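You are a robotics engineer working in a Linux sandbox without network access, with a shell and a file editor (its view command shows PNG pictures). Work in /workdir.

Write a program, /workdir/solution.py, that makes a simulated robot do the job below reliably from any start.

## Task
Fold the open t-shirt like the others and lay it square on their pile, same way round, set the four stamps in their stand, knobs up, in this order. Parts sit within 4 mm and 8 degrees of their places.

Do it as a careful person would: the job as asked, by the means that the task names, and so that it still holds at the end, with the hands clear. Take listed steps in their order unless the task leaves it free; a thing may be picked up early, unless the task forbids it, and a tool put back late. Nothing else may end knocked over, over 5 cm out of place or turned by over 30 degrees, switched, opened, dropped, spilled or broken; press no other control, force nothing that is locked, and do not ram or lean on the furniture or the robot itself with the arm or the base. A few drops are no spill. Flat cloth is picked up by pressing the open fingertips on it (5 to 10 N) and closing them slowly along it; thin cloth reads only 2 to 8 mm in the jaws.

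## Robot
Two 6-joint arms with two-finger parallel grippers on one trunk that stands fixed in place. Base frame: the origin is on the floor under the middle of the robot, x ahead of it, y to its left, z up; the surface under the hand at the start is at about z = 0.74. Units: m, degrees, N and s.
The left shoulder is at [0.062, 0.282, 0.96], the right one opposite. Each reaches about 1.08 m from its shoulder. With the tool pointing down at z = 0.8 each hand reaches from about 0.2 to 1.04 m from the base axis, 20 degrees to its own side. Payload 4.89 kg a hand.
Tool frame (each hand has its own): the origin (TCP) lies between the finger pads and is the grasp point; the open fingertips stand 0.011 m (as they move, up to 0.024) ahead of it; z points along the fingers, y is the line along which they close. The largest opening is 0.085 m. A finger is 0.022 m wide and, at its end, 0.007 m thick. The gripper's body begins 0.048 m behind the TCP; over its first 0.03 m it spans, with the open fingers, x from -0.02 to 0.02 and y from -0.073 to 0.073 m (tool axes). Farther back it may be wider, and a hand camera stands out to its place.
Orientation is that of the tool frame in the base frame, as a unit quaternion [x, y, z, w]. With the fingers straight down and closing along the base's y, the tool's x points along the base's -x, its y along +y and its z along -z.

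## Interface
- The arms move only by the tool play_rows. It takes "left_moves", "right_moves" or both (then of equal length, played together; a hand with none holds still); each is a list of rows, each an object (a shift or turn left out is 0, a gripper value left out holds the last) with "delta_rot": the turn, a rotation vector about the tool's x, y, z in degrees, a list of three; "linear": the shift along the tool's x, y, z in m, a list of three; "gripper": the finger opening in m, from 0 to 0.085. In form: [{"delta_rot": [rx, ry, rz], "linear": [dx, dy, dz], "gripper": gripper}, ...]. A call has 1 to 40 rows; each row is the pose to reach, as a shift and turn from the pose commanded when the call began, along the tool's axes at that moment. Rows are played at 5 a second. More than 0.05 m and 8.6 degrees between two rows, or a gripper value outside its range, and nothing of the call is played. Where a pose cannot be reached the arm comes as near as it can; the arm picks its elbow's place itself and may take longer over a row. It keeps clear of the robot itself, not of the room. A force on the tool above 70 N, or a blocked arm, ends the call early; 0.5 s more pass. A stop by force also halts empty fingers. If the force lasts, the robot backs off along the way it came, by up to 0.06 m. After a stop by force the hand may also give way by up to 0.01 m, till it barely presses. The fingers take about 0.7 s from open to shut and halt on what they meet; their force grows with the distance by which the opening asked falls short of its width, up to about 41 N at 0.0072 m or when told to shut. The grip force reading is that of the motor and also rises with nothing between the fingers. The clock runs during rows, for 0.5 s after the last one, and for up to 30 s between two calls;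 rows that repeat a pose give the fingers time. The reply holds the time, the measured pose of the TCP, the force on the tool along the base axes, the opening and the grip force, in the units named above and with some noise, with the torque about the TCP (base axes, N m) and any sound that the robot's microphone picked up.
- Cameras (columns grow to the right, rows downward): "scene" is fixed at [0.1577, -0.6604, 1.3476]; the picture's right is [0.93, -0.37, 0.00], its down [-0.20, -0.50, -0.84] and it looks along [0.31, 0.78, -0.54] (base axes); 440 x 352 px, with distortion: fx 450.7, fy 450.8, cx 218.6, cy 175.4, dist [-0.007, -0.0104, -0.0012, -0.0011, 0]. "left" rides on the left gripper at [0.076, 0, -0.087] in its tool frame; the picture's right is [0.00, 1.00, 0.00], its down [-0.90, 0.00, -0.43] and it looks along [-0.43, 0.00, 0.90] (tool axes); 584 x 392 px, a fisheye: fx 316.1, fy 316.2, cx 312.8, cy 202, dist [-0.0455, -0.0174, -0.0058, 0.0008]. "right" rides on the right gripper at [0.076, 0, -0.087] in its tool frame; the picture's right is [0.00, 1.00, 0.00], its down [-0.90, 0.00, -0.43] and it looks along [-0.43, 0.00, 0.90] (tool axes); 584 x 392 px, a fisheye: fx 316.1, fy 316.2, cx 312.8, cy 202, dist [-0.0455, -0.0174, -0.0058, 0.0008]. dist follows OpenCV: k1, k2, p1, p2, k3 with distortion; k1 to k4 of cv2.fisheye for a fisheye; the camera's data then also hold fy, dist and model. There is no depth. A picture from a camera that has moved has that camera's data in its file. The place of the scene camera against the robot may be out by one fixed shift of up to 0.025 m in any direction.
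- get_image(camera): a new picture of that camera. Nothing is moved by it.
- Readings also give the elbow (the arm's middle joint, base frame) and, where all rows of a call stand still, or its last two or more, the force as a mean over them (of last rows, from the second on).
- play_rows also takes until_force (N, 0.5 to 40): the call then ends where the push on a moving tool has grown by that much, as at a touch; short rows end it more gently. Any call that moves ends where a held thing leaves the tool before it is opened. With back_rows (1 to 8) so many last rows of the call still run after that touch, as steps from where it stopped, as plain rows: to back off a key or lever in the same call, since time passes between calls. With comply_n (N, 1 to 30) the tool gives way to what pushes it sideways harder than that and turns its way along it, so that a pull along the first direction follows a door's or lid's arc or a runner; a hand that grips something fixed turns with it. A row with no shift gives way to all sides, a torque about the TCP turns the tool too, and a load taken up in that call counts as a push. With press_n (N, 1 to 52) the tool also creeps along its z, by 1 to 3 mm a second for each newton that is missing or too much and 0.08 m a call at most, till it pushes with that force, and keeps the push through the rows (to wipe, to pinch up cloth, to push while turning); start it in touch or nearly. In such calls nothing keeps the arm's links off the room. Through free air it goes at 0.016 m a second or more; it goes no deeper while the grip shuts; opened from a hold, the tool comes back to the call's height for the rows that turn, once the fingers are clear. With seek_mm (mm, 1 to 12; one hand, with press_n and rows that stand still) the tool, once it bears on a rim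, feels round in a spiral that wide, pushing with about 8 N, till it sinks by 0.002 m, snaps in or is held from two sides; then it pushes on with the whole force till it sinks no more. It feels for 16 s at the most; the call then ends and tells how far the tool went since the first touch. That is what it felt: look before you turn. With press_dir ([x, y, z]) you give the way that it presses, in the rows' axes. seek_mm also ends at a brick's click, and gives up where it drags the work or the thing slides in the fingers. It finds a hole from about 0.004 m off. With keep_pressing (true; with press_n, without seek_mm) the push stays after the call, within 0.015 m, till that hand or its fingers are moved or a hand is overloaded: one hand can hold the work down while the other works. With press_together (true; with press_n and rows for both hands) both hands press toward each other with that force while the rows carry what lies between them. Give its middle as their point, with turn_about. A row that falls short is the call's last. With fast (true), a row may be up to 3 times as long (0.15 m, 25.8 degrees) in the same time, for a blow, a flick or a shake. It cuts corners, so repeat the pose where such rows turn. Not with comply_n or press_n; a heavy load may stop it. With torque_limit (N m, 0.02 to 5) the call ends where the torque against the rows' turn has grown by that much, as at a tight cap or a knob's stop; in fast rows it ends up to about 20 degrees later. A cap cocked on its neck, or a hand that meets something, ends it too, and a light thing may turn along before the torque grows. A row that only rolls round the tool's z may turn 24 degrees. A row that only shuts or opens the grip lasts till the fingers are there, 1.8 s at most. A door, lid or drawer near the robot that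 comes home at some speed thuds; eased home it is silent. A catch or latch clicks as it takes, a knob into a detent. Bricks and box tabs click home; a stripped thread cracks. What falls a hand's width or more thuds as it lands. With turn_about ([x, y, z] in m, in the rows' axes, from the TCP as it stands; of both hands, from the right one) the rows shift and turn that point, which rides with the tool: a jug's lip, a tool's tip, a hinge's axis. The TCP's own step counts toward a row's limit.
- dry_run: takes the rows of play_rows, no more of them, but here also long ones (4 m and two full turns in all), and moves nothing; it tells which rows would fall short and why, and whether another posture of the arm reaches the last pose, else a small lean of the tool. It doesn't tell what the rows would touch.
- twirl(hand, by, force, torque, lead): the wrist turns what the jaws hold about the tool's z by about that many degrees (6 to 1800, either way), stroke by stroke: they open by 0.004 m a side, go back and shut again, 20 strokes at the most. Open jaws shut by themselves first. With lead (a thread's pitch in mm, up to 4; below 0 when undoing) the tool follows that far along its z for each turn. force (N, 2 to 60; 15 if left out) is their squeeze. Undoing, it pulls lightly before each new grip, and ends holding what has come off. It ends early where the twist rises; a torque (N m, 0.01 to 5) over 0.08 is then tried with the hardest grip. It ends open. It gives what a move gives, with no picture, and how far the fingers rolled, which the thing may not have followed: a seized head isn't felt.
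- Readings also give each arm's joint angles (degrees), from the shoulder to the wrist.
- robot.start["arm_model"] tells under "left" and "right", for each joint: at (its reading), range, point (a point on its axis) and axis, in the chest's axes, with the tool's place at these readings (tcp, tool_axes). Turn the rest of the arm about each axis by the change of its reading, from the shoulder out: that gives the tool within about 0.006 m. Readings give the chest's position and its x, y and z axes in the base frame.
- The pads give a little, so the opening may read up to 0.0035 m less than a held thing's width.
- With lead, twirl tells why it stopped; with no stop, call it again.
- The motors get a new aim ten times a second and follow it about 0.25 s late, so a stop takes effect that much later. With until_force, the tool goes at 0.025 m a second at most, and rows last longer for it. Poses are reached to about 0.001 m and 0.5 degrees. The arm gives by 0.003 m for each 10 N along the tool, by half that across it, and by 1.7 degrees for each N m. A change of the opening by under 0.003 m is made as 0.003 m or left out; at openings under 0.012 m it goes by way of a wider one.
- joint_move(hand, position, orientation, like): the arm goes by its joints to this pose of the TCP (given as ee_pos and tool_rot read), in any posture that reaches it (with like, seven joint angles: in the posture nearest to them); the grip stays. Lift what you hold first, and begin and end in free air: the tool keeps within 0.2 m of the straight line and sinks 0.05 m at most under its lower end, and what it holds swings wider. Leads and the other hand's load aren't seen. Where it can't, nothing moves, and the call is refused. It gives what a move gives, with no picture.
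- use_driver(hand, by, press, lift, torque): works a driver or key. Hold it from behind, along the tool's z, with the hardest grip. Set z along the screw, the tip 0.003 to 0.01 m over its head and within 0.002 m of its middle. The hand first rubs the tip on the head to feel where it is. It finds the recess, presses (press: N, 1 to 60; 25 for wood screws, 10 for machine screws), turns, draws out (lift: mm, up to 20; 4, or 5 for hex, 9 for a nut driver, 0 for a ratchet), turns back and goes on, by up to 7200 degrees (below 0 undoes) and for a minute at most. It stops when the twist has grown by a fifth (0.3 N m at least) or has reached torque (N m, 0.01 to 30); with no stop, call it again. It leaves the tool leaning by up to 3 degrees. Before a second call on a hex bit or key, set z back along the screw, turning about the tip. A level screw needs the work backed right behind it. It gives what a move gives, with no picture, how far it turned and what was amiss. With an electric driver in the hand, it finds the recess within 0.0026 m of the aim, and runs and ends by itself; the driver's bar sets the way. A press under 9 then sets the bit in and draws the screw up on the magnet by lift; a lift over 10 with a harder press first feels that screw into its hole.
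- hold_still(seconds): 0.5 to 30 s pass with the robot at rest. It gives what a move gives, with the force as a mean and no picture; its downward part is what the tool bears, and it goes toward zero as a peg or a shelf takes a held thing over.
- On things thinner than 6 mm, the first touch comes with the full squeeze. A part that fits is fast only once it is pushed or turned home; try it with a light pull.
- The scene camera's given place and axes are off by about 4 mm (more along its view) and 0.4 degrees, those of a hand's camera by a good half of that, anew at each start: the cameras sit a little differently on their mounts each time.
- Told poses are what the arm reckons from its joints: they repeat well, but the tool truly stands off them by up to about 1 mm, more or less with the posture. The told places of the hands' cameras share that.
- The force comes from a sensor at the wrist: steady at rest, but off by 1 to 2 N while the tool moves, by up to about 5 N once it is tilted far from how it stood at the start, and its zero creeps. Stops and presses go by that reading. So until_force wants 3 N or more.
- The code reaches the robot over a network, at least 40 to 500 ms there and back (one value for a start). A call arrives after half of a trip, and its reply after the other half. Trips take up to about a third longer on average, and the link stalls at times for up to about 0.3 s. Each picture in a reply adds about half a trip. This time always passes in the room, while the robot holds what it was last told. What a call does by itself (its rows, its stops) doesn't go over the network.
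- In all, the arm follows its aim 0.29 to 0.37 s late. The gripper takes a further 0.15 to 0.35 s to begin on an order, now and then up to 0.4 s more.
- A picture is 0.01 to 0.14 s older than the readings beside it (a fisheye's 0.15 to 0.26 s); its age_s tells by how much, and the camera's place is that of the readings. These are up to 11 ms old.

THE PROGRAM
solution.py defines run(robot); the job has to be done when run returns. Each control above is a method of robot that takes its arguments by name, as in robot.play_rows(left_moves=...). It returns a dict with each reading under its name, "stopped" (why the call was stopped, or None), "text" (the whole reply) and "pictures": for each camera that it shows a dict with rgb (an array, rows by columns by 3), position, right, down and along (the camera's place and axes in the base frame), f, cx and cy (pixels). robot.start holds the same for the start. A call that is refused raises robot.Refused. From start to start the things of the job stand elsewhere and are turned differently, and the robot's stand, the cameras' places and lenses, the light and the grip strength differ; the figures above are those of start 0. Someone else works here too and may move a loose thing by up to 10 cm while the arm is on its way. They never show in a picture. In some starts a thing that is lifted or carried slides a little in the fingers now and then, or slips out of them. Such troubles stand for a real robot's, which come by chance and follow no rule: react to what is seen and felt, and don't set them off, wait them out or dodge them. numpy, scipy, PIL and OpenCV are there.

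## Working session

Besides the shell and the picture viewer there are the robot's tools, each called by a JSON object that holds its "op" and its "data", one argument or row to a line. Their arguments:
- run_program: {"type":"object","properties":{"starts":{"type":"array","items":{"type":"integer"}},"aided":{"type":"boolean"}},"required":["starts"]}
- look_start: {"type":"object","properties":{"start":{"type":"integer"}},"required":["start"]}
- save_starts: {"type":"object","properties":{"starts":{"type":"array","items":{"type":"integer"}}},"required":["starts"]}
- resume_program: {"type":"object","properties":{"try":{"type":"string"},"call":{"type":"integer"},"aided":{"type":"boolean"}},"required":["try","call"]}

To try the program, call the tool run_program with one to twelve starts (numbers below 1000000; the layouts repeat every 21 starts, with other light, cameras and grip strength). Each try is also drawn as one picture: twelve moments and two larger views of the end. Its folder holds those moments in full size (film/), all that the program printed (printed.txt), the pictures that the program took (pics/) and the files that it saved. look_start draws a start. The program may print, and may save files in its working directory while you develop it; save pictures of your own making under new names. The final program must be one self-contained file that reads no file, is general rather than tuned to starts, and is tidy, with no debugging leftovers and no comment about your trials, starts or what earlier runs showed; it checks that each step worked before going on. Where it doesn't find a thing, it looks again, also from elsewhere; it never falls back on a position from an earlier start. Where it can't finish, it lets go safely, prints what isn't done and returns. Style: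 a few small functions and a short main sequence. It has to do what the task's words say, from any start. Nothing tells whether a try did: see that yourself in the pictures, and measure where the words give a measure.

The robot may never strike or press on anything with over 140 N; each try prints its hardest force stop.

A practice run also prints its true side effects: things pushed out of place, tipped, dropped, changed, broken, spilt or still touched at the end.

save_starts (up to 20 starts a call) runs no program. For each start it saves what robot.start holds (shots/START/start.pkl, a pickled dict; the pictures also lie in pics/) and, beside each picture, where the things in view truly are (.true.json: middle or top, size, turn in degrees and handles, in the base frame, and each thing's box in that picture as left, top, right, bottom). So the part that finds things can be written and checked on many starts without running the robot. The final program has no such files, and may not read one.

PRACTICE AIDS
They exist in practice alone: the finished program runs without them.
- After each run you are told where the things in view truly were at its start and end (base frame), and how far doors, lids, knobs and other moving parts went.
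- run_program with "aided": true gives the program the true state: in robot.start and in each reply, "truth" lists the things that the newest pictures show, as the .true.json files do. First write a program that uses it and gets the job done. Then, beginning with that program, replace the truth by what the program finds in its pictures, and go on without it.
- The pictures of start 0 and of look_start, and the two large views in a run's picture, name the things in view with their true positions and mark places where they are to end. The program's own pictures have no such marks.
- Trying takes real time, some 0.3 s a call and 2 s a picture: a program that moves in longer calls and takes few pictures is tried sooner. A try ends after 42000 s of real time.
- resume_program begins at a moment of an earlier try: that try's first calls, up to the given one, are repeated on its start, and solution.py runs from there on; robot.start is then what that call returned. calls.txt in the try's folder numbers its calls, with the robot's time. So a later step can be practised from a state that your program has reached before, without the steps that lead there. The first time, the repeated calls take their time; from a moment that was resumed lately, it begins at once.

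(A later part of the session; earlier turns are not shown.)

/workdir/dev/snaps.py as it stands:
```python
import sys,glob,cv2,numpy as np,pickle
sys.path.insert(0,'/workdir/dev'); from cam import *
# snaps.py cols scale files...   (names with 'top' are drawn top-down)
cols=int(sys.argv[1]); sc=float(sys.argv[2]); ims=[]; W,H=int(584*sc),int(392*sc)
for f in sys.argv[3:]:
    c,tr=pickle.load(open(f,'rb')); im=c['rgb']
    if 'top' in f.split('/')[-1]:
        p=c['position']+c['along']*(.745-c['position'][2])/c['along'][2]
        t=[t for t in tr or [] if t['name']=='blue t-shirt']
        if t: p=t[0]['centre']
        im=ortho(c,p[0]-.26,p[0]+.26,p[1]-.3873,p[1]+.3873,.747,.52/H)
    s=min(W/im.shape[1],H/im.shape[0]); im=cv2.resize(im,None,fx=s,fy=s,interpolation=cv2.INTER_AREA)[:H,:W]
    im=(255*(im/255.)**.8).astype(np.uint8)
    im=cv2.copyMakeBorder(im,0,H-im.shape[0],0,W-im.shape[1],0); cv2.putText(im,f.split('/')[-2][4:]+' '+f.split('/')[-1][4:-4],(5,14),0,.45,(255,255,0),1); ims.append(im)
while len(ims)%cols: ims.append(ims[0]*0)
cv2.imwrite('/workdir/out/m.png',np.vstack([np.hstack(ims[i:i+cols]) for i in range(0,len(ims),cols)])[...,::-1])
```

View /workdir/out/m.png

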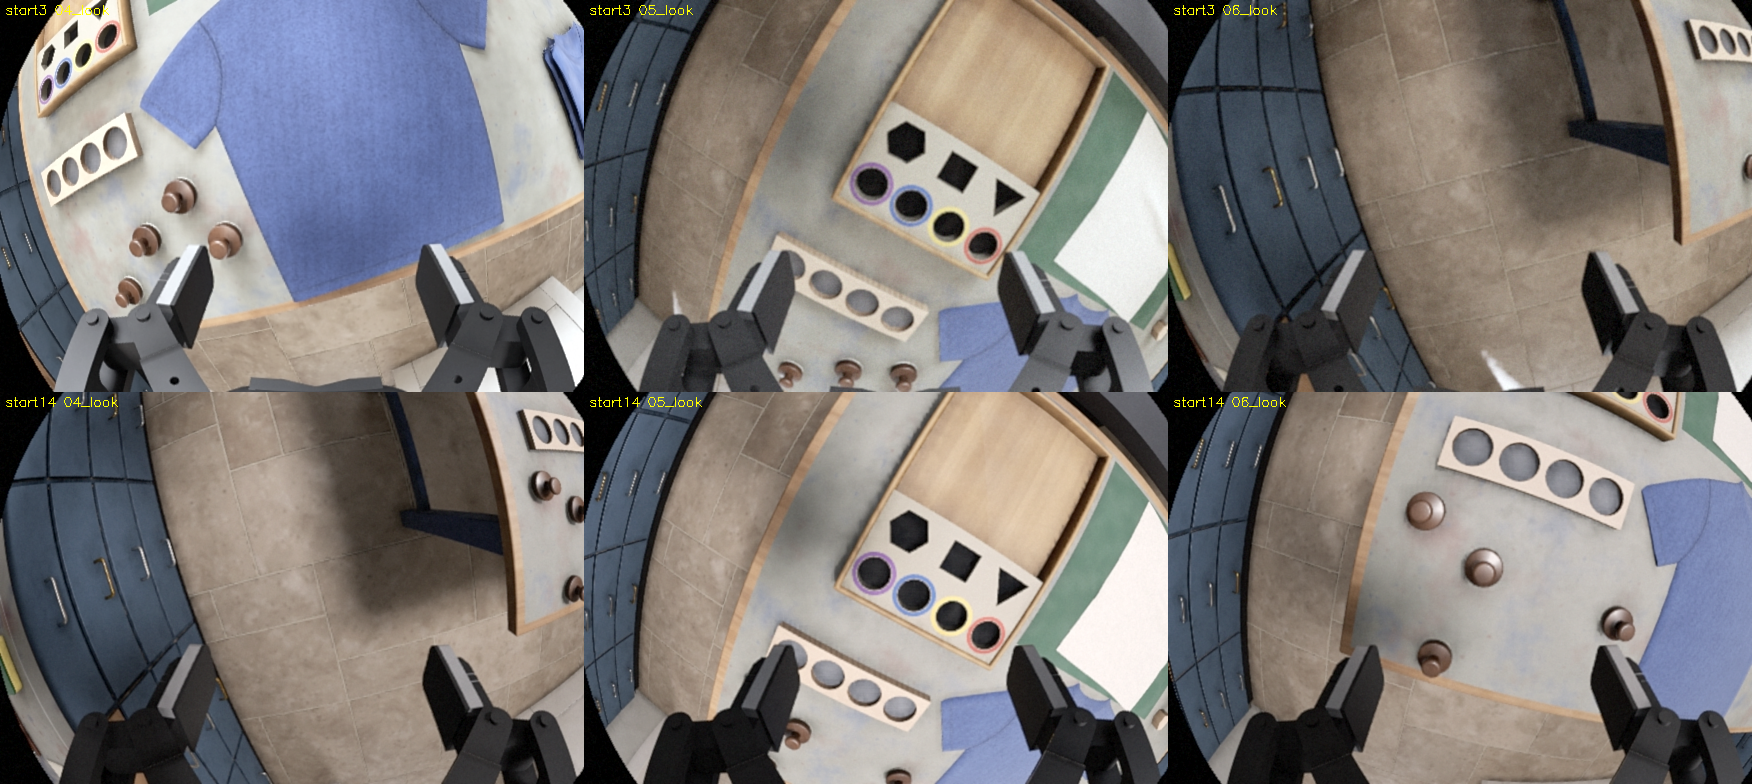

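```bash
cd /workdir; f=""; for s in 3 14 1; do f="$f $(ls runs/012_start$s/snap*.pkl | tail -2)"; done; python3 dev/snaps.py 2 1 $f; for s in 0 18 4 2 8; do echo == $s; grep -v '^ *File\|~~\|sighting\|^    ' runs/012_start$s/log.txt | cut -c1-420; done
```

```text
== 0
pile [ 0.4635 -0.6195] 167.0 0.04636525811291682 0.788 [{'centre': [0.465, -0.621, 0.771], 'yaw': -98.0, 'tilt': 0}, {'centre': [0.464, -0.624, 0.75], 'yaw': -100.0, 'tilt': 0}]
cuff [0.114 0.258]
  reach [ 0.5782 -0.0162] 123 [ 13.616  -20.9668] 0
pinch t 48.7 p [0.5705, -0.0084, 0.7681] F [0.7, 1.1, 6.9] gap 0.0028 gf 41.6 None
  reach [ 0.6093 -0.265 ] 123 [-2.6168 49.9315] 0
over t 51.8 p [0.6107, -0.2829, 0.8125] F [-0.9, 0.9, -1.1] gap 0.0028 gf 41.2 None
hem out 0.14200000000000002
corner [-0.164  0.122]
  reach [ 0.3253 -0.1397] 138 [ 11.1472 -10.037 ] 0
pinch t 71.8 p [0.3193, -0.137, 0.7679] F [0.2, 1.4, 7.0] gap 0.0046 gf 6.6 None
  reach [ 0.2945 -0.2384] 138 [-2.3551 44.9383] 15
over t 75.1 p [0.2989, -0.2526, 0.7939] F [-1.0, 0.6, -1.3] gap 0.0038 gf 4.2 None
cuff [ 0.112 -0.25 ]
  reach [ 0.6001 -0.4717] 243 [11.3498 22.2752] 0
pinch t 91.2 p [0.597, -0.4816, 0.7685] F [-2.9, 1.7, 6.6] gap 0.0024 gf 40.6 None
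  reach [ 0.6074 -0.229 ] -117 [  2.6168 -49.9315] 0
over t 94.7 p [0.6077, -0.2109, 0.8107] F [1.4, 0.7, 1.1] gap 0.0021 gf 40.7 None
hem out 0.164
corner [-0.154 -0.144]
  reach [ 0.3492 -0.4048] 48 [10.037  11.1472] 15
pinch t 114.2 p [0.3468, -0.4037, 0.7665] F [1.3, -0.5, 6.7] gap 0.0038 gf 8.3 None
  reach [ 0.2971 -0.2883] 48 [  2.3551 -44.9383] 0
over t 117.3 p [0.296, -0.2716, 0.7932] F [1.4, 0.5, 1.7] gap 0.0038 gf 6.6 None
extent -0.168 0.214 0.0 [(-0.14, -0.052, 0.084), (-0.06, -0.082, 0.082), (0.02, -0.084, 0.084), (0.09, -0.088, 0.082), (0.17, -0.092, 0.08)] [{'centre': [0.502, -0.251, 0.748], 'corners': [[0.286, -0.34, 0.746], [0.698, -0.332, 0.744], [0.694, -0.159, 0.748], [0.269, -0.187, 0.744]], 'top_z': 0.774, 'own_corners': [[0.281, -0.264, 0.765], [0.272, -0.241, 0.757], [0.591, -0.247, 0.764], [0.61, -0.195, 0.761]], 'neck':
  reach [ 0.339  -0.2481] 363 [-9.9863 -0.5234] 0
pinch t 135.4 p [0.3443, -0.2433, 0.7698] F [0.3, -1.3, 6.9] gap 0.0073 gf 7.2 None
  reach [ 0.6243 -0.2461] 3 [-49.9315  -2.6168] 0
over t 138.6 p [0.6412, -0.2474, 0.809] F [-0.2, 0.8, -0.7] gap 0.0035 gf 40.8 None
extent 0.006 0.214 -0.004 [(0.03, -0.084, 0.058), (0.07, -0.086, 0.08), (0.1, -0.088, 0.082), (0.14, -0.092, 0.08), (0.17, -0.094, 0.08)] [{'centre': [0.586, -0.251, 0.761], 'corners': [[0.512, -0.331, 0.755], [0.696, -0.333, 0.743], [0.693, -0.16, 0.747], [0.531, -0.169, 0.752]], 'top_z': 0.821, 'own_corners': [[0.515, -0.264, 0.758], [0.585, -0.303, 0.808], [0.591, -0.248, 0.757], [0.613, -0.194, 0.757]], 'neck': [
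fold grip t 150.9 p [0.5016, -0.2559, 0.7681] F [0.2, 1.8, 6.1] gap 0.0035 gf 9.6 None
  reach [ 0.5616 -0.2534] 93 [0. 0.] 0
  reach [ 0.6215 -0.2503] 93 [0. 0.] 0
up t 153.7 p [0.622, -0.2507, 1.0497] F [-0.5, 0.1, -0.6] gap 0.0028 gf 6.4 None
Traceback (most recent call last):
<run_path>.Trouble: [ 0.6  -0.65] is out of reach

== 18
  confirm 0.27 [0.5858 1.0487] 63.0
  confirm 0.24 [0.1805 0.967 ] 172.5
  confirm 0.85 [ 0.8315 -0.6415] 24.5
pile [ 0.8315 -0.643 ] 24.5 -0.04288486101430924 0.788 [{'centre': [0.834, -0.637, 0.771], 'yaw': -66.0, 'tilt': 0}, {'centre': [0.831, -0.636, 0.75], 'yaw': -68.0, 'tilt': 0}]
cuff [0.112 0.256]
  reach [ 0.8767 -0.0155] 123 [ 13.616  -20.9668] 0
pinch t 89.2 p [0.8698, -0.008, 0.7688] F [-1.7, -2.8, 7.8] gap 0.0027 gf 32.1 None
  reach [ 0.9097 -0.2622] 123 [-2.6168 49.9315] 0
over t 92.9 p [0.9106, -0.2807, 0.811] F [2.0, 2.0, -1.4] gap 0.0027 gf 31.6 None
hem out 0.138
corner [-0.166  0.118]
  reach [ 0.624  -0.1409] 138 [ 11.1472 -10.037 ] 0
pinch t 109.3 p [0.6189, -0.1376, 0.769] F [0.0, -0.6, 6.9] gap 0.0046 gf 19.7 None
  reach [ 0.5949 -0.2356] 138 [-2.3551 44.9383] 0
over t 112.6 p [0.5951, -0.2525, 0.7933] F [2.1, 2.0, -1.4] gap 0.0034 gf 32.2 None
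cuff [ 0.11  -0.248]
  reach [ 0.8984 -0.467 ] 243 [11.3498 22.2752] 0
pinch t 130.8 p [0.8966, -0.4778, 0.7684] F [-1.4, 2.2, 8.8] gap 0.0027 gf 31.8 None
  reach [ 0.9078 -0.2262] -117 [  2.6168 -49.9315] 5
over t 134.2 p [0.9058, -0.2086, 0.8098] F [-0.6, -3.7, 2.5] gap 0.0027 gf 32.0 None
hem out 0.17200000000000001
corner [-0.14 -0.15]
  reach [ 0.6639 -0.4072] 228 [10.037  11.1472] 0
pinch t 151.6 p [0.664, -0.4132, 0.7673] F [-0.1, 1.5, 6.9] gap 0.0023 gf 32.0 None
  reach [ 0.5975 -0.2855] -132 [  2.3551 -44.9383] 0
over t 154.9 p [0.5965, -0.2692, 0.7923] F [-0.2, -2.8, 2.6] gap 0.0023 gf 31.7 None
extent -0.15 0.214 -0.001 [(-0.12, -0.078, 0.072), (-0.05, -0.082, 0.078), (0.02, -0.082, 0.082), (0.1, -0.084, 0.084), (0.17, -0.086, 0.084)] [{'centre': [0.804, -0.254, 0.749], 'corners': [[0.593, -0.353, 0.747], [0.998, -0.33, 0.747], [0.994, -0.158, 0.746], [0.572, -0.208, 0.753]], 'top_z': 0.786, 'own_corners': [[0.583, -0.273, 0.77], [0.586, -0.267, 0.747], [0.907, -0.248, 0.759], [0.926, -0.282, 0.765]], 'neck
  reach [ 0.6582 -0.2593] 363 [-9.9863 -0.5234] 0
pinch t 170.6 p [0.6628, -0.2583, 0.7696] F [1.4, -2.1, 7.1] gap 0.0057 gf 23.0 None
  reach [ 0.9248 -0.2443] 3 [-49.9315  -2.6168] 45
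over t 175.2 p [0.9263, -0.2461, 0.81] F [0.9, 0.2, 0.3] gap 0.0057 gf 22.6 None
extent 0.044 0.21 -0.001 [(0.07, -0.082, 0.082), (0.09, -0.084, 0.082), (0.12, -0.086, 0.082), (0.14, -0.086, 0.082), (0.17, -0.086, 0.082)] [{'centre': [0.903, -0.247, 0.763], 'corners': [[0.854, -0.326, 0.752], [0.997, -0.331, 0.746], [0.992, -0.158, 0.746], [0.844, -0.17, 0.766]], 'top_z': 0.827, 'own_corners': [[0.856, -0.24, 0.822], [0.885, -0.179, 0.788], [0.914, -0.248, 0.75], [0.927, -0.282, 0.756]], 'neck': 
fold grip t 189.6 p [0.8424, -0.2486, 0.7739] F [2.7, 0.7, 15.4] gap 0.0133 gf 31.5 None
  reach [ 0.8998 -0.2457] 93 [0. 0.] 0
  reach [ 0.9597 -0.2425] 93 [0. 0.] 15
Traceback (most recent call last):
<run_path>.Trouble: the right hand did not get through: None

== 4
pile [0.7746 0.4929] 17.0 0.0462014468099934 0.778 [{'centre': [0.771, 0.498, 0.771], 'yaw': 106.0, 'tilt': 0}, {'centre': [0.772, 0.49, 0.75], 'yaw': 104.0, 'tilt': 0}]
cuff [0.114 0.254]
  reach [ 0.6717 -0.1393] 303 [-13.616   20.9668] 10
pinch t 40.5 p [0.6784, -0.144, 0.7684] F [-0.6, -0.7, 7.5] gap 0.0036 gf 4.8 None
  reach [0.6408 0.1055] -57 [  2.6168 -49.9315] 0
over t 43.9 p [0.6382, 0.1241, 0.8122] F [1.0, 0.6, -0.5] gap 0.0033 gf 4.1 None
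hem out 0.154
corner [-0.154  0.134]
  reach [ 0.9154 -0.0324] 318 [-11.1472  10.037 ] 30
pinch t 60.0 p [0.9133, -0.0262, 0.7673] F [-0.2, 0.0, 6.7] gap 0.0036 gf 30.9 None
  reach [0.9556 0.0789] -42 [  2.3551 -44.9383] 0
over t 63.4 p [0.954, 0.0958, 0.7904] F [0.6, 0.6, -0.5] gap 0.0033 gf 30.5 None
cuff [ 0.112 -0.25 ]
  reach [0.65   0.3122] 423 [-11.3498 -22.2752] 0
pinch t 78.3 p [0.6532, 0.3212, 0.7682] F [1.7, -0.9, 6.1] gap 0.0027 gf 30.4 None
  reach [0.6427 0.0695] 63 [-2.6168 49.9315] 0
over t 81.7 p [0.6427, 0.0518, 0.8129] F [0.1, -1.8, 0.9] gap 0.0027 gf 30.7 None
hem out 0.176
corner [-0.128 -0.156]
  reach [0.8743 0.2559] 408 [-10.037  -11.1472] 0
pinch t 98.3 p [0.8776, 0.2624, 0.7677] F [1.4, -1.2, 6.4] gap 0.0024 gf 30.9 None
  reach [0.953  0.1288] 48 [-2.3551 44.9383] 30
over t 103.0 p [0.9429, 0.1168, 0.7905] F [-0.9, -0.8, 0.6] gap 0.0024 gf 30.4 None
extent -0.226 0.208 0.0 [(-0.2, -0.072, 0.03), (-0.11, -0.074, 0.062), (-0.02, -0.078, 0.078), (0.08, -0.08, 0.082), (0.17, -0.006, 0.078)] [{'centre': [0.75, 0.103, 0.75], 'corners': [[0.946, 0.187, 0.749], [0.554, 0.174, 0.745], [0.56, 0.011, 0.747], [0.977, 0.084, 0.745]], 'top_z': 0.781, 'own_corners': [[0.971, 0.144, 0.772], [0.965, 0.088, 0.764], [0.643, 0.091, 0.761], [0.63, 0.135, 0.765]], 'neck': [0.555, 0.0
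  reach [0.9672 0.1266] 363 [9.9863 0.5234] 0
pinch t 119.5 p [0.9637, 0.129, 0.7706] F [-0.2, -1.1, 6.5] gap 0.0045 gf 30.6 None
  reach [0.6318 0.087 ] 3 [49.9315  2.6168] 0
over t 122.9 p [0.613, 0.0861, 0.8101] F [0.0, -0.1, -0.4] gap 0.0039 gf 31.3 None
extent -0.03 0.208 0.0 [(-0.0, -0.068, 0.078), (0.04, -0.076, 0.08), (0.08, -0.08, 0.08), (0.12, -0.082, 0.078), (0.17, -0.082, 0.078)] [{'centre': [0.675, 0.096, 0.759], 'corners': [[0.753, 0.173, 0.748], [0.555, 0.173, 0.744], [0.563, 0.01, 0.747], [0.774, 0.021, 0.752]], 'top_z': 0.816, 'own_corners': [[0.557, 0.104, 0.772], [0.582, 0.05, 0.772], [0.64, 0.092, 0.751], [0.623, 0.133, 0.761]], 'neck': [0.556, 0.091,
fold grip t 141.9 p [0.784, 0.095, 0.7671] F [-0.6, -0.3, 6.2] gap 0.0036 gf 30.9 None
  reach [0.7246 0.0918] 273 [0. 0.] 0
  reach [0.6647 0.0887] 273 [0. 0.] 0
up t 145.3 p [0.6651, 0.0887, 1.0692] F [0.0, 0.2, -1.3] gap 0.0036 gf 30.4 None
Traceback (most recent call last):
<run_path>.Trouble: [0.65 0.45] is out of reach

== 2
  confirm 0.88 [0.74 0.53] 169.5
pile [0.74   0.5285] 172.0 -0.042946401426857427 0.788 [{'centre': [0.739, 0.531, 0.771], 'yaw': 77.0, 'tilt': 0}, {'centre': [0.741, 0.53, 0.75], 'yaw': 75.0, 'tilt': 0}]
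cuff [0.116 0.256]
  reach [ 0.67   -0.0873] 303 [-13.616   20.9668] 0
pinch t 73.4 p [0.6781, -0.0932, 0.7683] F [-2.2, -1.0, 6.2] gap 0.0026 gf 37.9 None
  reach [0.6056 0.1657] -57 [  2.6168 -49.9315] 0
over t 77.1 p [0.6042, 0.1838, 0.8117] F [1.5, 0.5, 0.7] gap 0.0026 gf 38.0 None
hem out 0.168
corner [-0.106  0.146]
  reach [0.8683 0.0072] 318 [-11.1472  10.037 ] 15
pinch t 91.5 p [0.8715, 0.0093, 0.766] F [-1.1, -0.9, 7.2] gap 0.0 gf 30.2 None
cuff [ 0.114 -0.254]
  reach [0.648  0.3702] 423 [-11.3498 -22.2752] 0
pinch t 109.8 p [0.6509, 0.3793, 0.7684] F [1.4, -0.4, 7.6] gap 0.0043 gf 4.4 None
  reach [0.6084 0.1138] 63 [-2.6168 49.9315] 0
over t 113.5 p [0.6078, 0.0957, 0.8115] F [-1.1, 0.4, -0.8] gap 0.0026 gf 37.8 None
hem out 0.15
corner [-0.12  -0.128]
  reach [0.8679 0.2816] 408 [-10.037  -11.1472] 0
pinch t 133.1 p [0.8711, 0.288, 0.7678] F [0.2, -0.2, 7.3] gap 0.005 gf 4.5 None
  reach [0.9532 0.1829] 48 [-2.3551 44.9383] 20
over t 137.0 p [0.9457, 0.169, 0.7912] F [-1.3, 0.5, -0.3] gap 0.005 gf 4.6 None
extent -0.19 0.214 0.022 [(-0.17, -0.08, 0.058), (-0.08, -0.084, 0.14), (0.0, -0.082, 0.108), (0.09, -0.082, 0.062), (0.17, 0.006, 0.076)] [{'centre': [0.727, 0.147, 0.749], 'corners': [[0.971, 0.231, 0.751], [0.547, 0.223, 0.745], [0.552, 0.059, 0.742], [0.884, -0.006, 0.743]], 'top_z': 0.78, 'own_corners': [[0.972, 0.17, 0.755], [0.884, -0.006, 0.743], [0.577, 0.103, 0.751], [0.605, 0.168, 0.764]], 'neck': [0.546, 
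  reach [0.9321 0.1658] 363 [9.9863 0.5234] 0
pinch t 152.0 p [0.9279, 0.1682, 0.7684] F [-0.3, 0.1, 7.2] gap 0.0026 gf 38.0 None
  reach [0.6271 0.1188] 3 [49.9315  2.6168] 0
over t 155.5 p [0.6089, 0.1174, 0.8109] F [1.7, -0.5, 1.1] gap 0.0026 gf 37.6 None
extent -0.062 0.224 0.004 [(-0.04, -0.012, 0.074), (0.02, -0.07, 0.096), (0.07, -0.08, 0.078), (0.13, -0.084, 0.082), (0.18, -0.084, 0.078)] [{'centre': [0.672, 0.135, 0.757], 'corners': [[0.547, 0.223, 0.744], [0.552, 0.059, 0.742], [0.835, 0.09, 0.747], [0.827, 0.122, 0.741]], 'top_z': 0.807, 'own_corners': [[0.623, 0.058, 0.779], [0.77, 0.111, 0.788], [0.578, 0.103, 0.751], [0.604, 0.167, 0.764]], 'neck': [0.546, 
Traceback (most recent call last):
<run_path>.Trouble: the left hand did not get through: None

== 8
  confirm 0.69 [ 0.4919 -0.2537] 3.0
pile [ 0.4349 -0.6127] 10.5 -0.025499063863877156 0.78 [{'centre': [0.437, -0.609, 0.771], 'yaw': -80.0, 'tilt': 0}, {'centre': [0.437, -0.6, 0.75], 'yaw': -83.0, 'tilt': 0}]
hem out 0.164
corner [-0.202  0.146]
  reach [ 0.2825 -0.1185] 138 [ 11.1472 -10.037 ] 0
pinch t 36.9 p [0.2771, -0.1165, 0.7672] F [1.2, -0.7, 8.2] gap 0.0012 gf 27.5 None
  reach [ 0.3056 -0.2334] 138 [-2.3551 44.9383] 15
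over t 39.2 p [0.2912, -0.172, 0.8254] F [-0.3, 0.8, 0.0] gap 0.0 gf 21.7 stopped in row 6 (right hand): the held thing left the tool; the commanded pose is now the measured one
cuff [0.104 0.26 ]
  reach [ 0.5645 -0.0156] 123 [ 13.616  -20.9668] 0
pinch t 59.8 p [0.5579, -0.007, 0.7687] F [1.1, -0.8, 6.6] gap 0.0044 gf 4.2 None
  reach [ 0.6057 -0.2658] 123 [-2.6168 49.9315] 0
over t 63.0 p [0.6054, -0.2841, 0.8118] F [-1.1, 2.1, 1.2] gap 0.004 gf 3.7 None
hem out 0.15
corner [-0.206 -0.13 ]
  reach [ 0.293  -0.3943] 48 [10.037  11.1472] 30
pinch t 83.6 p [0.2941, -0.387, 0.7678] F [1.1, 0.1, 10.3] gap 0.0032 gf 9.4 None
  reach [ 0.3087 -0.2933] 48 [  2.3551 -44.9383] 0
over t 86.8 p [0.3073, -0.2771, 0.7943] F [-0.5, -3.6, 1.0] gap 0.0028 gf 8.2 None
cuff [ 0.076 -0.24 ]
  reach [ 0.56   -0.4644] 243 [11.3498 22.2752] 0
pinch t 103.2 p [0.5592, -0.4751, 0.7684] F [-0.3, 1.0, 7.7] gap 0.0016 gf 27.3 None
  reach [ 0.6038 -0.2298] -117 [  2.6168 -49.9315] 0
over t 106.7 p [0.603, -0.2121, 0.8131] F [-1.0, -4.0, 1.2] gap 0.0016 gf 27.0 None
extent -0.18 0.212 0.021 [(-0.15, -0.02, 0.156), (-0.07, -0.072, 0.122), (0.01, -0.078, 0.078), (0.09, -0.088, 0.08), (0.17, -0.1, 0.078)] [{'centre': [0.508, -0.247, 0.75], 'corners': [[0.685, -0.342, 0.743], [0.694, -0.159, 0.747], [0.33, -0.102, 0.75], [0.276, -0.315, 0.754]], 'top_z': 0.796, 'own_corners': [[0.295, -0.32, 0.771], [0.33, -0.102, 0.75], [0.618, -0.212, 0.751], [0.576, -0.256, 0.789]], 'neck': [0.69
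  reach [ 0.3211 -0.2046] 363 [-9.9863 -0.5234] 0
pinch t 126.2 p [0.3268, -0.2004, 0.7674] F [-1.5, -1.4, 8.0] gap 0.0048 gf 3.4 None
  reach [ 0.6176 -0.2261] 3 [-49.9315  -2.6168] 0
over t 129.5 p [0.6352, -0.2251, 0.8096] F [-2.9, -2.9, 3.4] gap 0.0032 gf 26.8 None
extent -0.02 0.214 0.005 [(0.01, -0.076, 0.09), (0.05, -0.08, 0.114), (0.09, -0.086, 0.092), (0.13, -0.094, 0.08), (0.17, -0.098, 0.078)] [{'centre': [0.573, -0.239, 0.758], 'corners': [[0.685, -0.342, 0.743], [0.694, -0.159, 0.747], [0.488, -0.153, 0.742], [0.477, -0.308, 0.753]], 'top_z': 0.812, 'own_corners': [[0.488, -0.153, 0.742], [0.558, -0.22, 0.777], [0.617, -0.213, 0.751], [0.579, -0.259, 0.765]], 'neck': [
fold grip t 142.2 p [0.473, -0.2486, 0.7681] F [2.7, 0.5, 8.5] gap 0.0072 gf 15.7 None
  reach [ 0.5316 -0.2466] 93 [0. 0.] 0
  reach [ 0.5915 -0.2435] 93 [0. 0.] 0
up t 145.4 p [0.5906, -0.2436, 1.0667] F [-0.3, -0.3, -0.3] gap 0.0048 gf 26.8 None
  reach [ 0.5676 -0.5881] 280 [0. 0.] 0
hang t 151.1 p [0.567, -0.588, 1.0658] F [-0.1, 0.2, -0.5] gap 0.0048 gf 27.0 None
  reach [ 0.5676 -0.5881] 280 [0. 0.] 0
  reach [ 0.5136 -0.5981] 280 [0. 0.] 0
  reach [ 0.4349 -0.6127] 280 [0. 0.] 0
  reach [ 0.3759 -0.6236] 280 [0. 0.] 0
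  reach [ 0.3199 -0.634 ] 280 [0. 0.] 0
  reach [ 0.3317 -0.6318] 280 [0. 0.] 0
laid t 156.7 p [0.3315, -0.631, 0.8232] F [-0.7, 0.1, 1.0] gap 0.0048 gf 26.2 None
END [{'centre': [0.432, -0.601, 0.797], 'corners': [[0.384, -0.719, 0.796], [0.581, -0.599, 0.76], [0.493, -0.479, 0.79], [0.301, -0.594, 0.798]], 'top_z': 0.826, 'own_corners': [[0.401, -0.679, 0.812], [0.477, -0.606, 0.783], [0.581, -0.599, 0.76], [0.452, -0.584, 0.782]], 'neck': [0.536, -0.598, 0.783]}] [{'centre': [0.437, -0.609, 0.771], 'yaw': -80.0, 'tilt': 0}, {'centre': [0.437, -0.6, 0.75], 'yaw': -83.0, 'til
```

View /workdir/out/m.png

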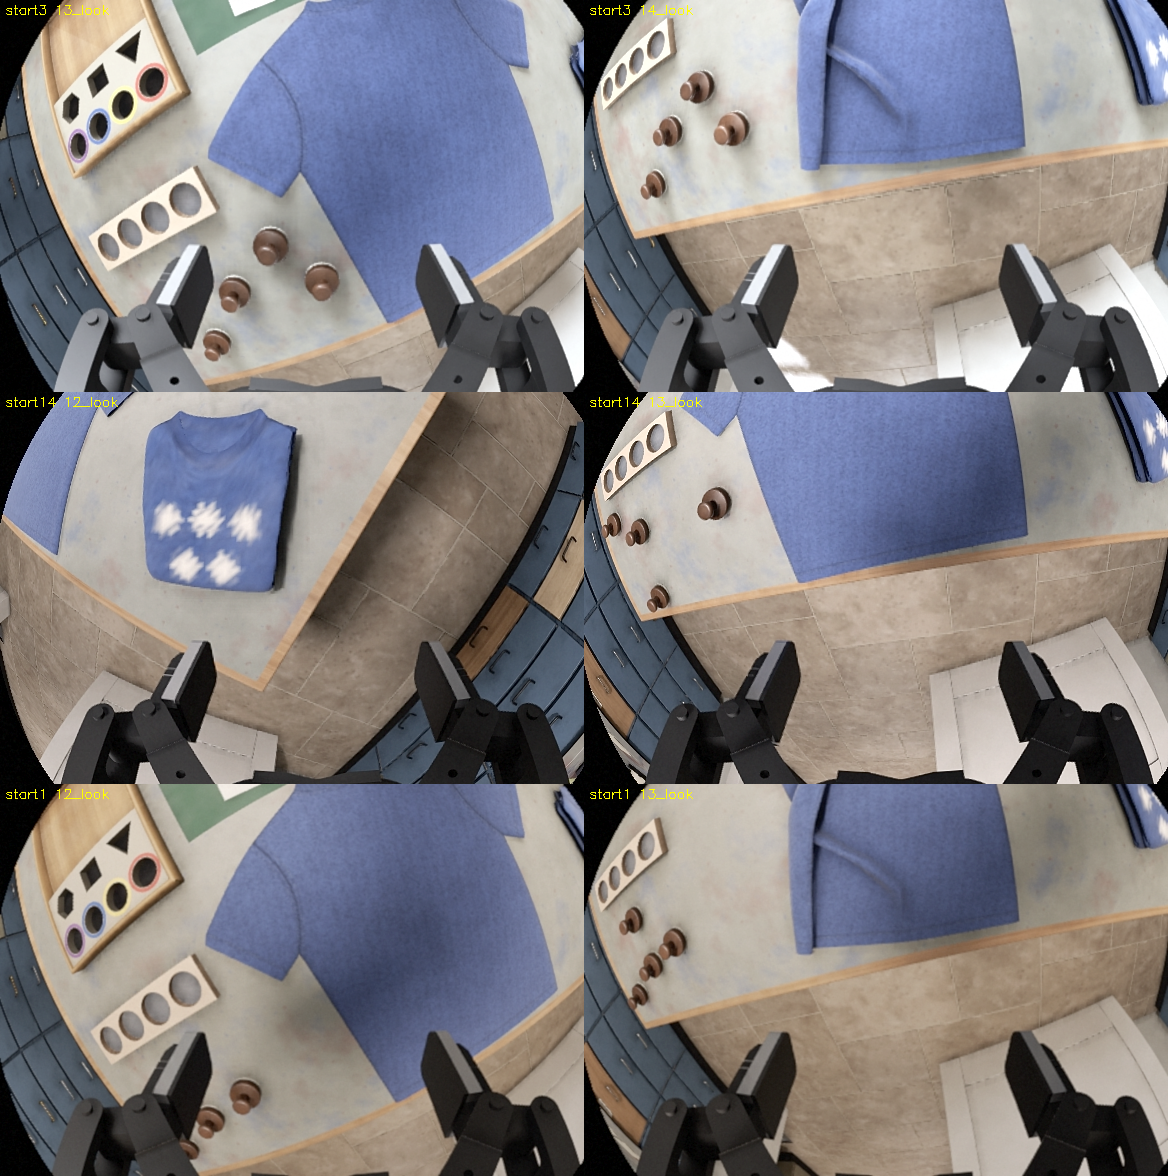

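```bash
cd /workdir; f=""; for s in 0 18 4; do f="$f $(ls runs/012_start$s/snap*look.pkl | tail -6)"; done; python3 dev/snaps.py 6 0.56 $f; cp out/m.png out/m1.png; f=""; for s in 0 18 4; do f="$f $(ls runs/012_start$s/snap*look.pkl | tail -2)"; done; python3 dev/snaps.py 2 1.2 $f
```

```text
(no output)
```

View /workdir/out/m1.png

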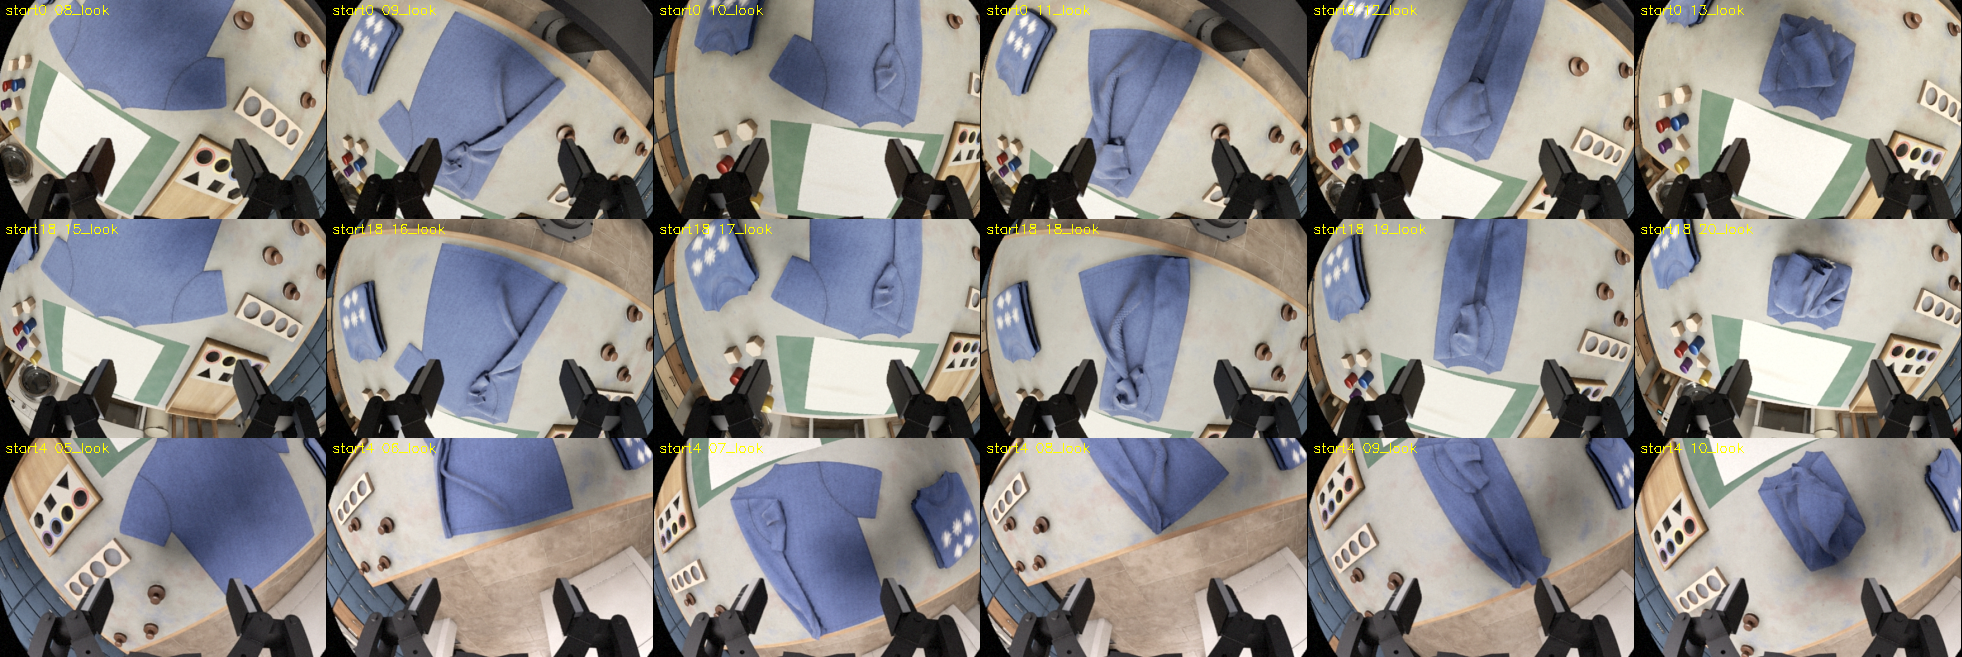

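View /workdir/out/m.png

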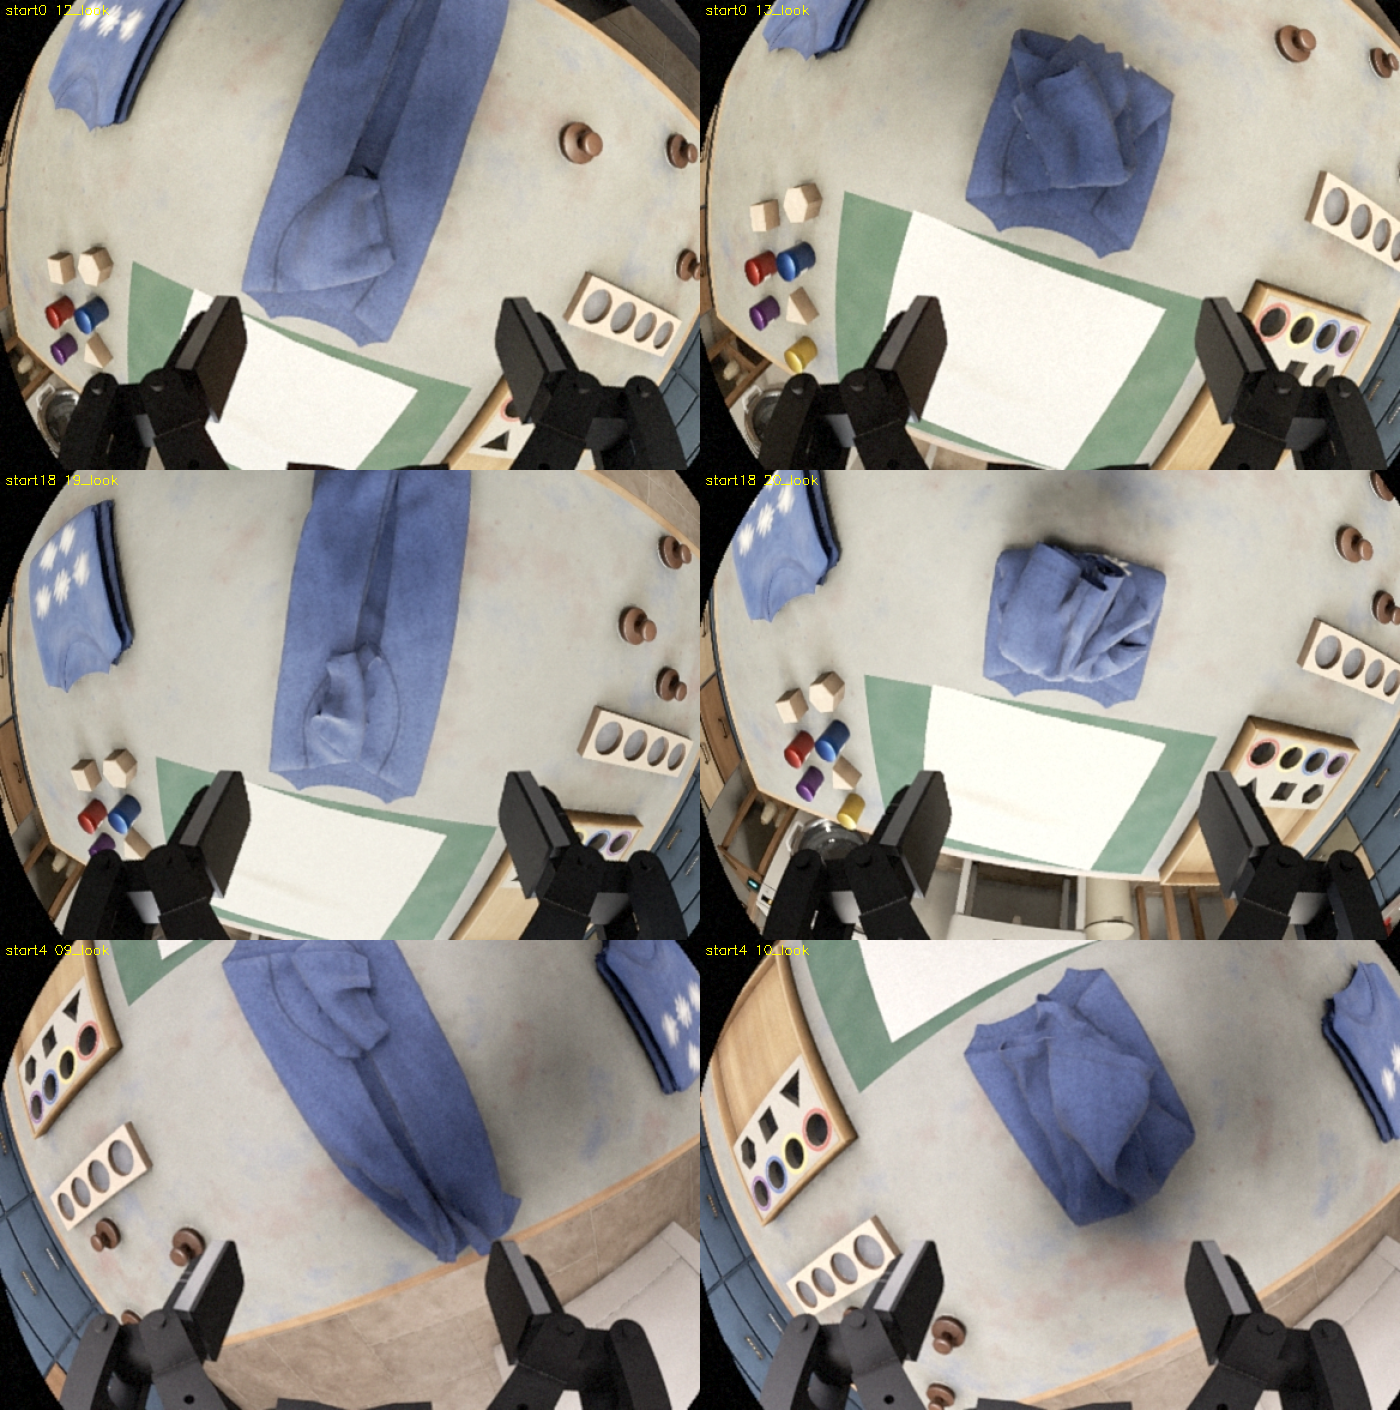

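```bash
cd /workdir; ls runs/007_start17 runs/ | head -120 | tr '\n' ' '; cat dev/e4.py | head -120; python3 dev/snaps.py 4 0.8 runs/007_start17/snap*.pkl
```

```text
runs/: 002_start1 004_start0 005_start14 005_start17 005_start3 006_start14 006_start17 006_start19 006_start24 006_start3 006_start9 007_start14 007_start17 007_start19 007_start24 007_start3 007_start30 007_start35 007_start9 008_start0 008_start18 008_start3 008_start4 009_start0 009_start18 009_start4 010_start0 010_start11 010_start12 010_start17 010_start18 010_start5 011_start2 011_start21 011_start26 011_start32 011_start38 011_start39 011_start8 011_start9 012_start0 012_start1 012_start14 012_start17 012_start18 012_start19 012_start2 012_start3 012_start4 012_start5 012_start8 012_start9  runs/007_start17: calls.txt film film.png log.txt pics printed.txt snap01_pile.pkl snap02_top.pkl snap03_left.pkl snap04_top.pkl snap05_left.pkl snap06_left.pkl snap07_scene.pkl snap08_hang.pkl snap09_left.pkl snap10_laid.pkl snap11_top.pkl snap12_end.pkl solution.py VAR={3:dict(back=.025,du=.008,z1=.035,l1=45,hop=.03,fold='H',pick=('both',0,.05)),
     9:dict(back=.02,du=.008,z1=.055,l1=55,hop=.05,fold='H',pick=('edge',30,.06)),
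     14:dict(back=0,ret=.025,du=.008,z1=.04,l1=45,hop=.03,fold='H',pick=('edge',15,.07)),
     17:dict(back=.02,du=.015,z1=.045,l1=50,H=.11,hop=.04,fold='H',pick=('edge',30,.045)),
     19:dict(back=.012,du=.012,z1=.045,l1=50,hop=.03,fold='C',pick=('ridge',20,.05)),
     24:dict(back=.02,du=.012,z1=.045,l1=50,cc=.05,hop=.03,fold='C',pick=('edge',45,.06)),
     30:dict(back=.02,du=.012,z1=.045,l1=50,l0=35,hop=.03,fold='H',pick=('both',0,.07)),
     35:dict(back=.015,du=.008,z1=.07,l1=60,H=.07,hop=.06,fold='H',pick=('edge',0,.06))}
def run(robot):
    b=Bot(robot); V=VAR[int(os.getcwd().split('start')[-1])]; print(V)
    S=Frame([.975,.262],183); F=.092; h='left'
    def look(xy=(.74,.25),z=1.06,name='top',g=.085):
        p=np.array([*xy,z]); R=orient(0,-15)
        b.play({h:b.line(h,[(b.cmd[h][0]+[0,0,.04],None),(p,R)],.048,8.4,grip=g)+[(p,R,None)]})
        c=b.snap('left',name); print(shirt_truth(b)); return c
    def release(g=.04):
        p,R=b.cmd[h]; b.play({h:[(p+[0,0,.001*i],R,g) for i in range(1,4)]})
    b.play({'right':b.line('right',[([.5,-.4,1.0],None)])})
    look((.76,.6),1.0,'pile'); pile=max([t for t in b.truth if 'folded' in t['name']],key=lambda t:t['centre'][2]); print(pile)
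    for s in (1,-1):
        inward=S.a-90*s
        T=np.array([.3374,.259]); c=np.array([-.867,-.498]); n=np.array([.498,-.867])
        def P(q): return S(q[0],s*q[1])
        def az(d): w=P(d)-S.H; return np.degrees(np.arctan2(w[1],w[0]))
        op=.03; q=T+V.get('cc',.03)*c+.014*n; yaw=wrap(az(n)+180)
        a=P(q); ev=2*F-q[1]+.01+V['back']; e=P([q[0]+V['du'],ev])
        Ra=orient(yaw,V.get('l0',25),az(n)); Re=orient(yaw,V['l1'],inward+180)
        reach(b,h,a,Ra,op); sh=unit(az(c))*.003
        pinch2(b,h,op,sh)
        rows=arc(a+sh,e,Ra,Re,V.get('H',.085),z1=V['z1'])
        if 'ret' in V: rows+=[rows[-1]]+[(over(P([q[0]+V['du'],ev+V['ret']*k]),Re,V['z1']),Re,None) for k in (.5,1)]
        b.play({h:rows}); release()
    u,v,mid=strip(look(),S)
    # half fold
    cu=u[abs(v-mid)<.01]; op=V['hop']
    if V['fold']=='H':
        mid0=(v[u<.06].min()+v[u<.06].max())/2
        a=S(cu.min()+.008,mid0); e=S(.415,mid); Ra=orient(3,10); Re=orient(3,50)
    else:
        a=S(cu.max()-.014,mid); e=S(.02,mid); Ra=orient(3,28); Re=orient(3,5)
    reach(b,h,a,Ra,op); pinch2(b,h,op,unit(90)*.003); b.snap(h)
    b.play({h:arc(a,e,Ra,Re,.14,n=16,z1=.05)}); b.say(h); release()
    u,v,mid=strip(look(),S,.755)
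    cu=u[abs(v-mid)<.02]; out=S.a+180 if V['fold']=='H' else S.a; edge=S(cu.min() if V['fold']=='H' else cu.max(),mid)
    kind,phi,op=V['pick']; o=unit(out); flip=V['fold']=='H'
    pa=pile['yaw']-90    # toward the pile's fold end
    turn=(pa-(out+180*0 if not flip else out+180)+180)%360-180
    if kind=='ridge': yaw=-100+3 if False else 3
    else: yaw=93
    if abs(yaw+turn)>150: turn-=np.sign(turn)*360 if abs(yaw+turn-np.sign(turn)*360)<abs(yaw+turn) else 0
    R=orient(yaw,phi,out+180)
    if kind=='both':
        a=edge-o*(op/2+.012); reach(b,h,a,R,op,ZT+.012); pinch2(b,h,op,-o*.004,n=8,k=6)
    elif kind=='ridge':
        a=edge-o*.018; reach(b,h,a,R,op,ZT+.012); pinch2(b,h,op,unit(90)*.003,n=8,k=6)
    else:
        y=R.apply([0,1,0]); y*=np.sign(y[:2]@o); z=R.apply([0,0,1])
        def at(tip,g): return np.r_[tip,.7408+.007*np.sin(np.radians(phi))]-ext(g)*z-g/2*y
        p=at(edge+o*.003,op)
        b.play({h:b.line(h,[(p+[0,0,.08],R),(p+[0,0,.03],R),(p+[0,0,.01],R),(p,R)],.048,8.4,grip=op)}); b.say(h,'down'); b.snap(h)
        b.play({h:[(at(edge+o*(.003-.015*k),op*(1-k)),R,op*(1-k)) for k in np.arange(1,11)/10]+[(at(edge-o*.012,0),R,None)]*2}); b.say(h,'shut')
    b.snap(h); p=b.cmd[h][0]; Rv=orient(yaw,0)
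    top=np.r_[p[:2]-o*.16,1.05]
    b.play({h:b.line(h,[(p+np.r_[-o*.01,.06],R),(p+np.r_[-o*.07,.16],Rv),(top,Rv)],.035)}); b.say(h,'up'); b.snap('scene')
    d=unit(pa); C=np.array(pile['centre'][:2]); hang=np.r_[C-d*.135,1.05]
    ws=[(top+(hang-top)*k,orient(yaw+turn*k)) for k in np.arange(1,5)/4]
    b.play({h:b.line(h,ws,.04,8.4)}); b.say(h,'hang'); Rp=ws[-1][1]
    pr=np.array([.66,.2,.86]); b.go('right',pr,orient(80,45),step=.048); b.snap('right','hang'); b.snap(h)
    ws=[(np.r_[C+d*x,z],Rp) for x,z in ((-.135,1.0),(-.08,.975),(0,.92),(.06,.865),(.105,.83))]
    b.play({h:b.line(h,ws,.025)}); b.say(h,'laid'); b.snap('right','laid'); release(.05)
    b.play({h:b.line(h,[(b.cmd[h][0]+np.r_[d*.01,.05],None)])})
    look(C+[-.0,0],1.02,'top'); b.snap('right','end')
```

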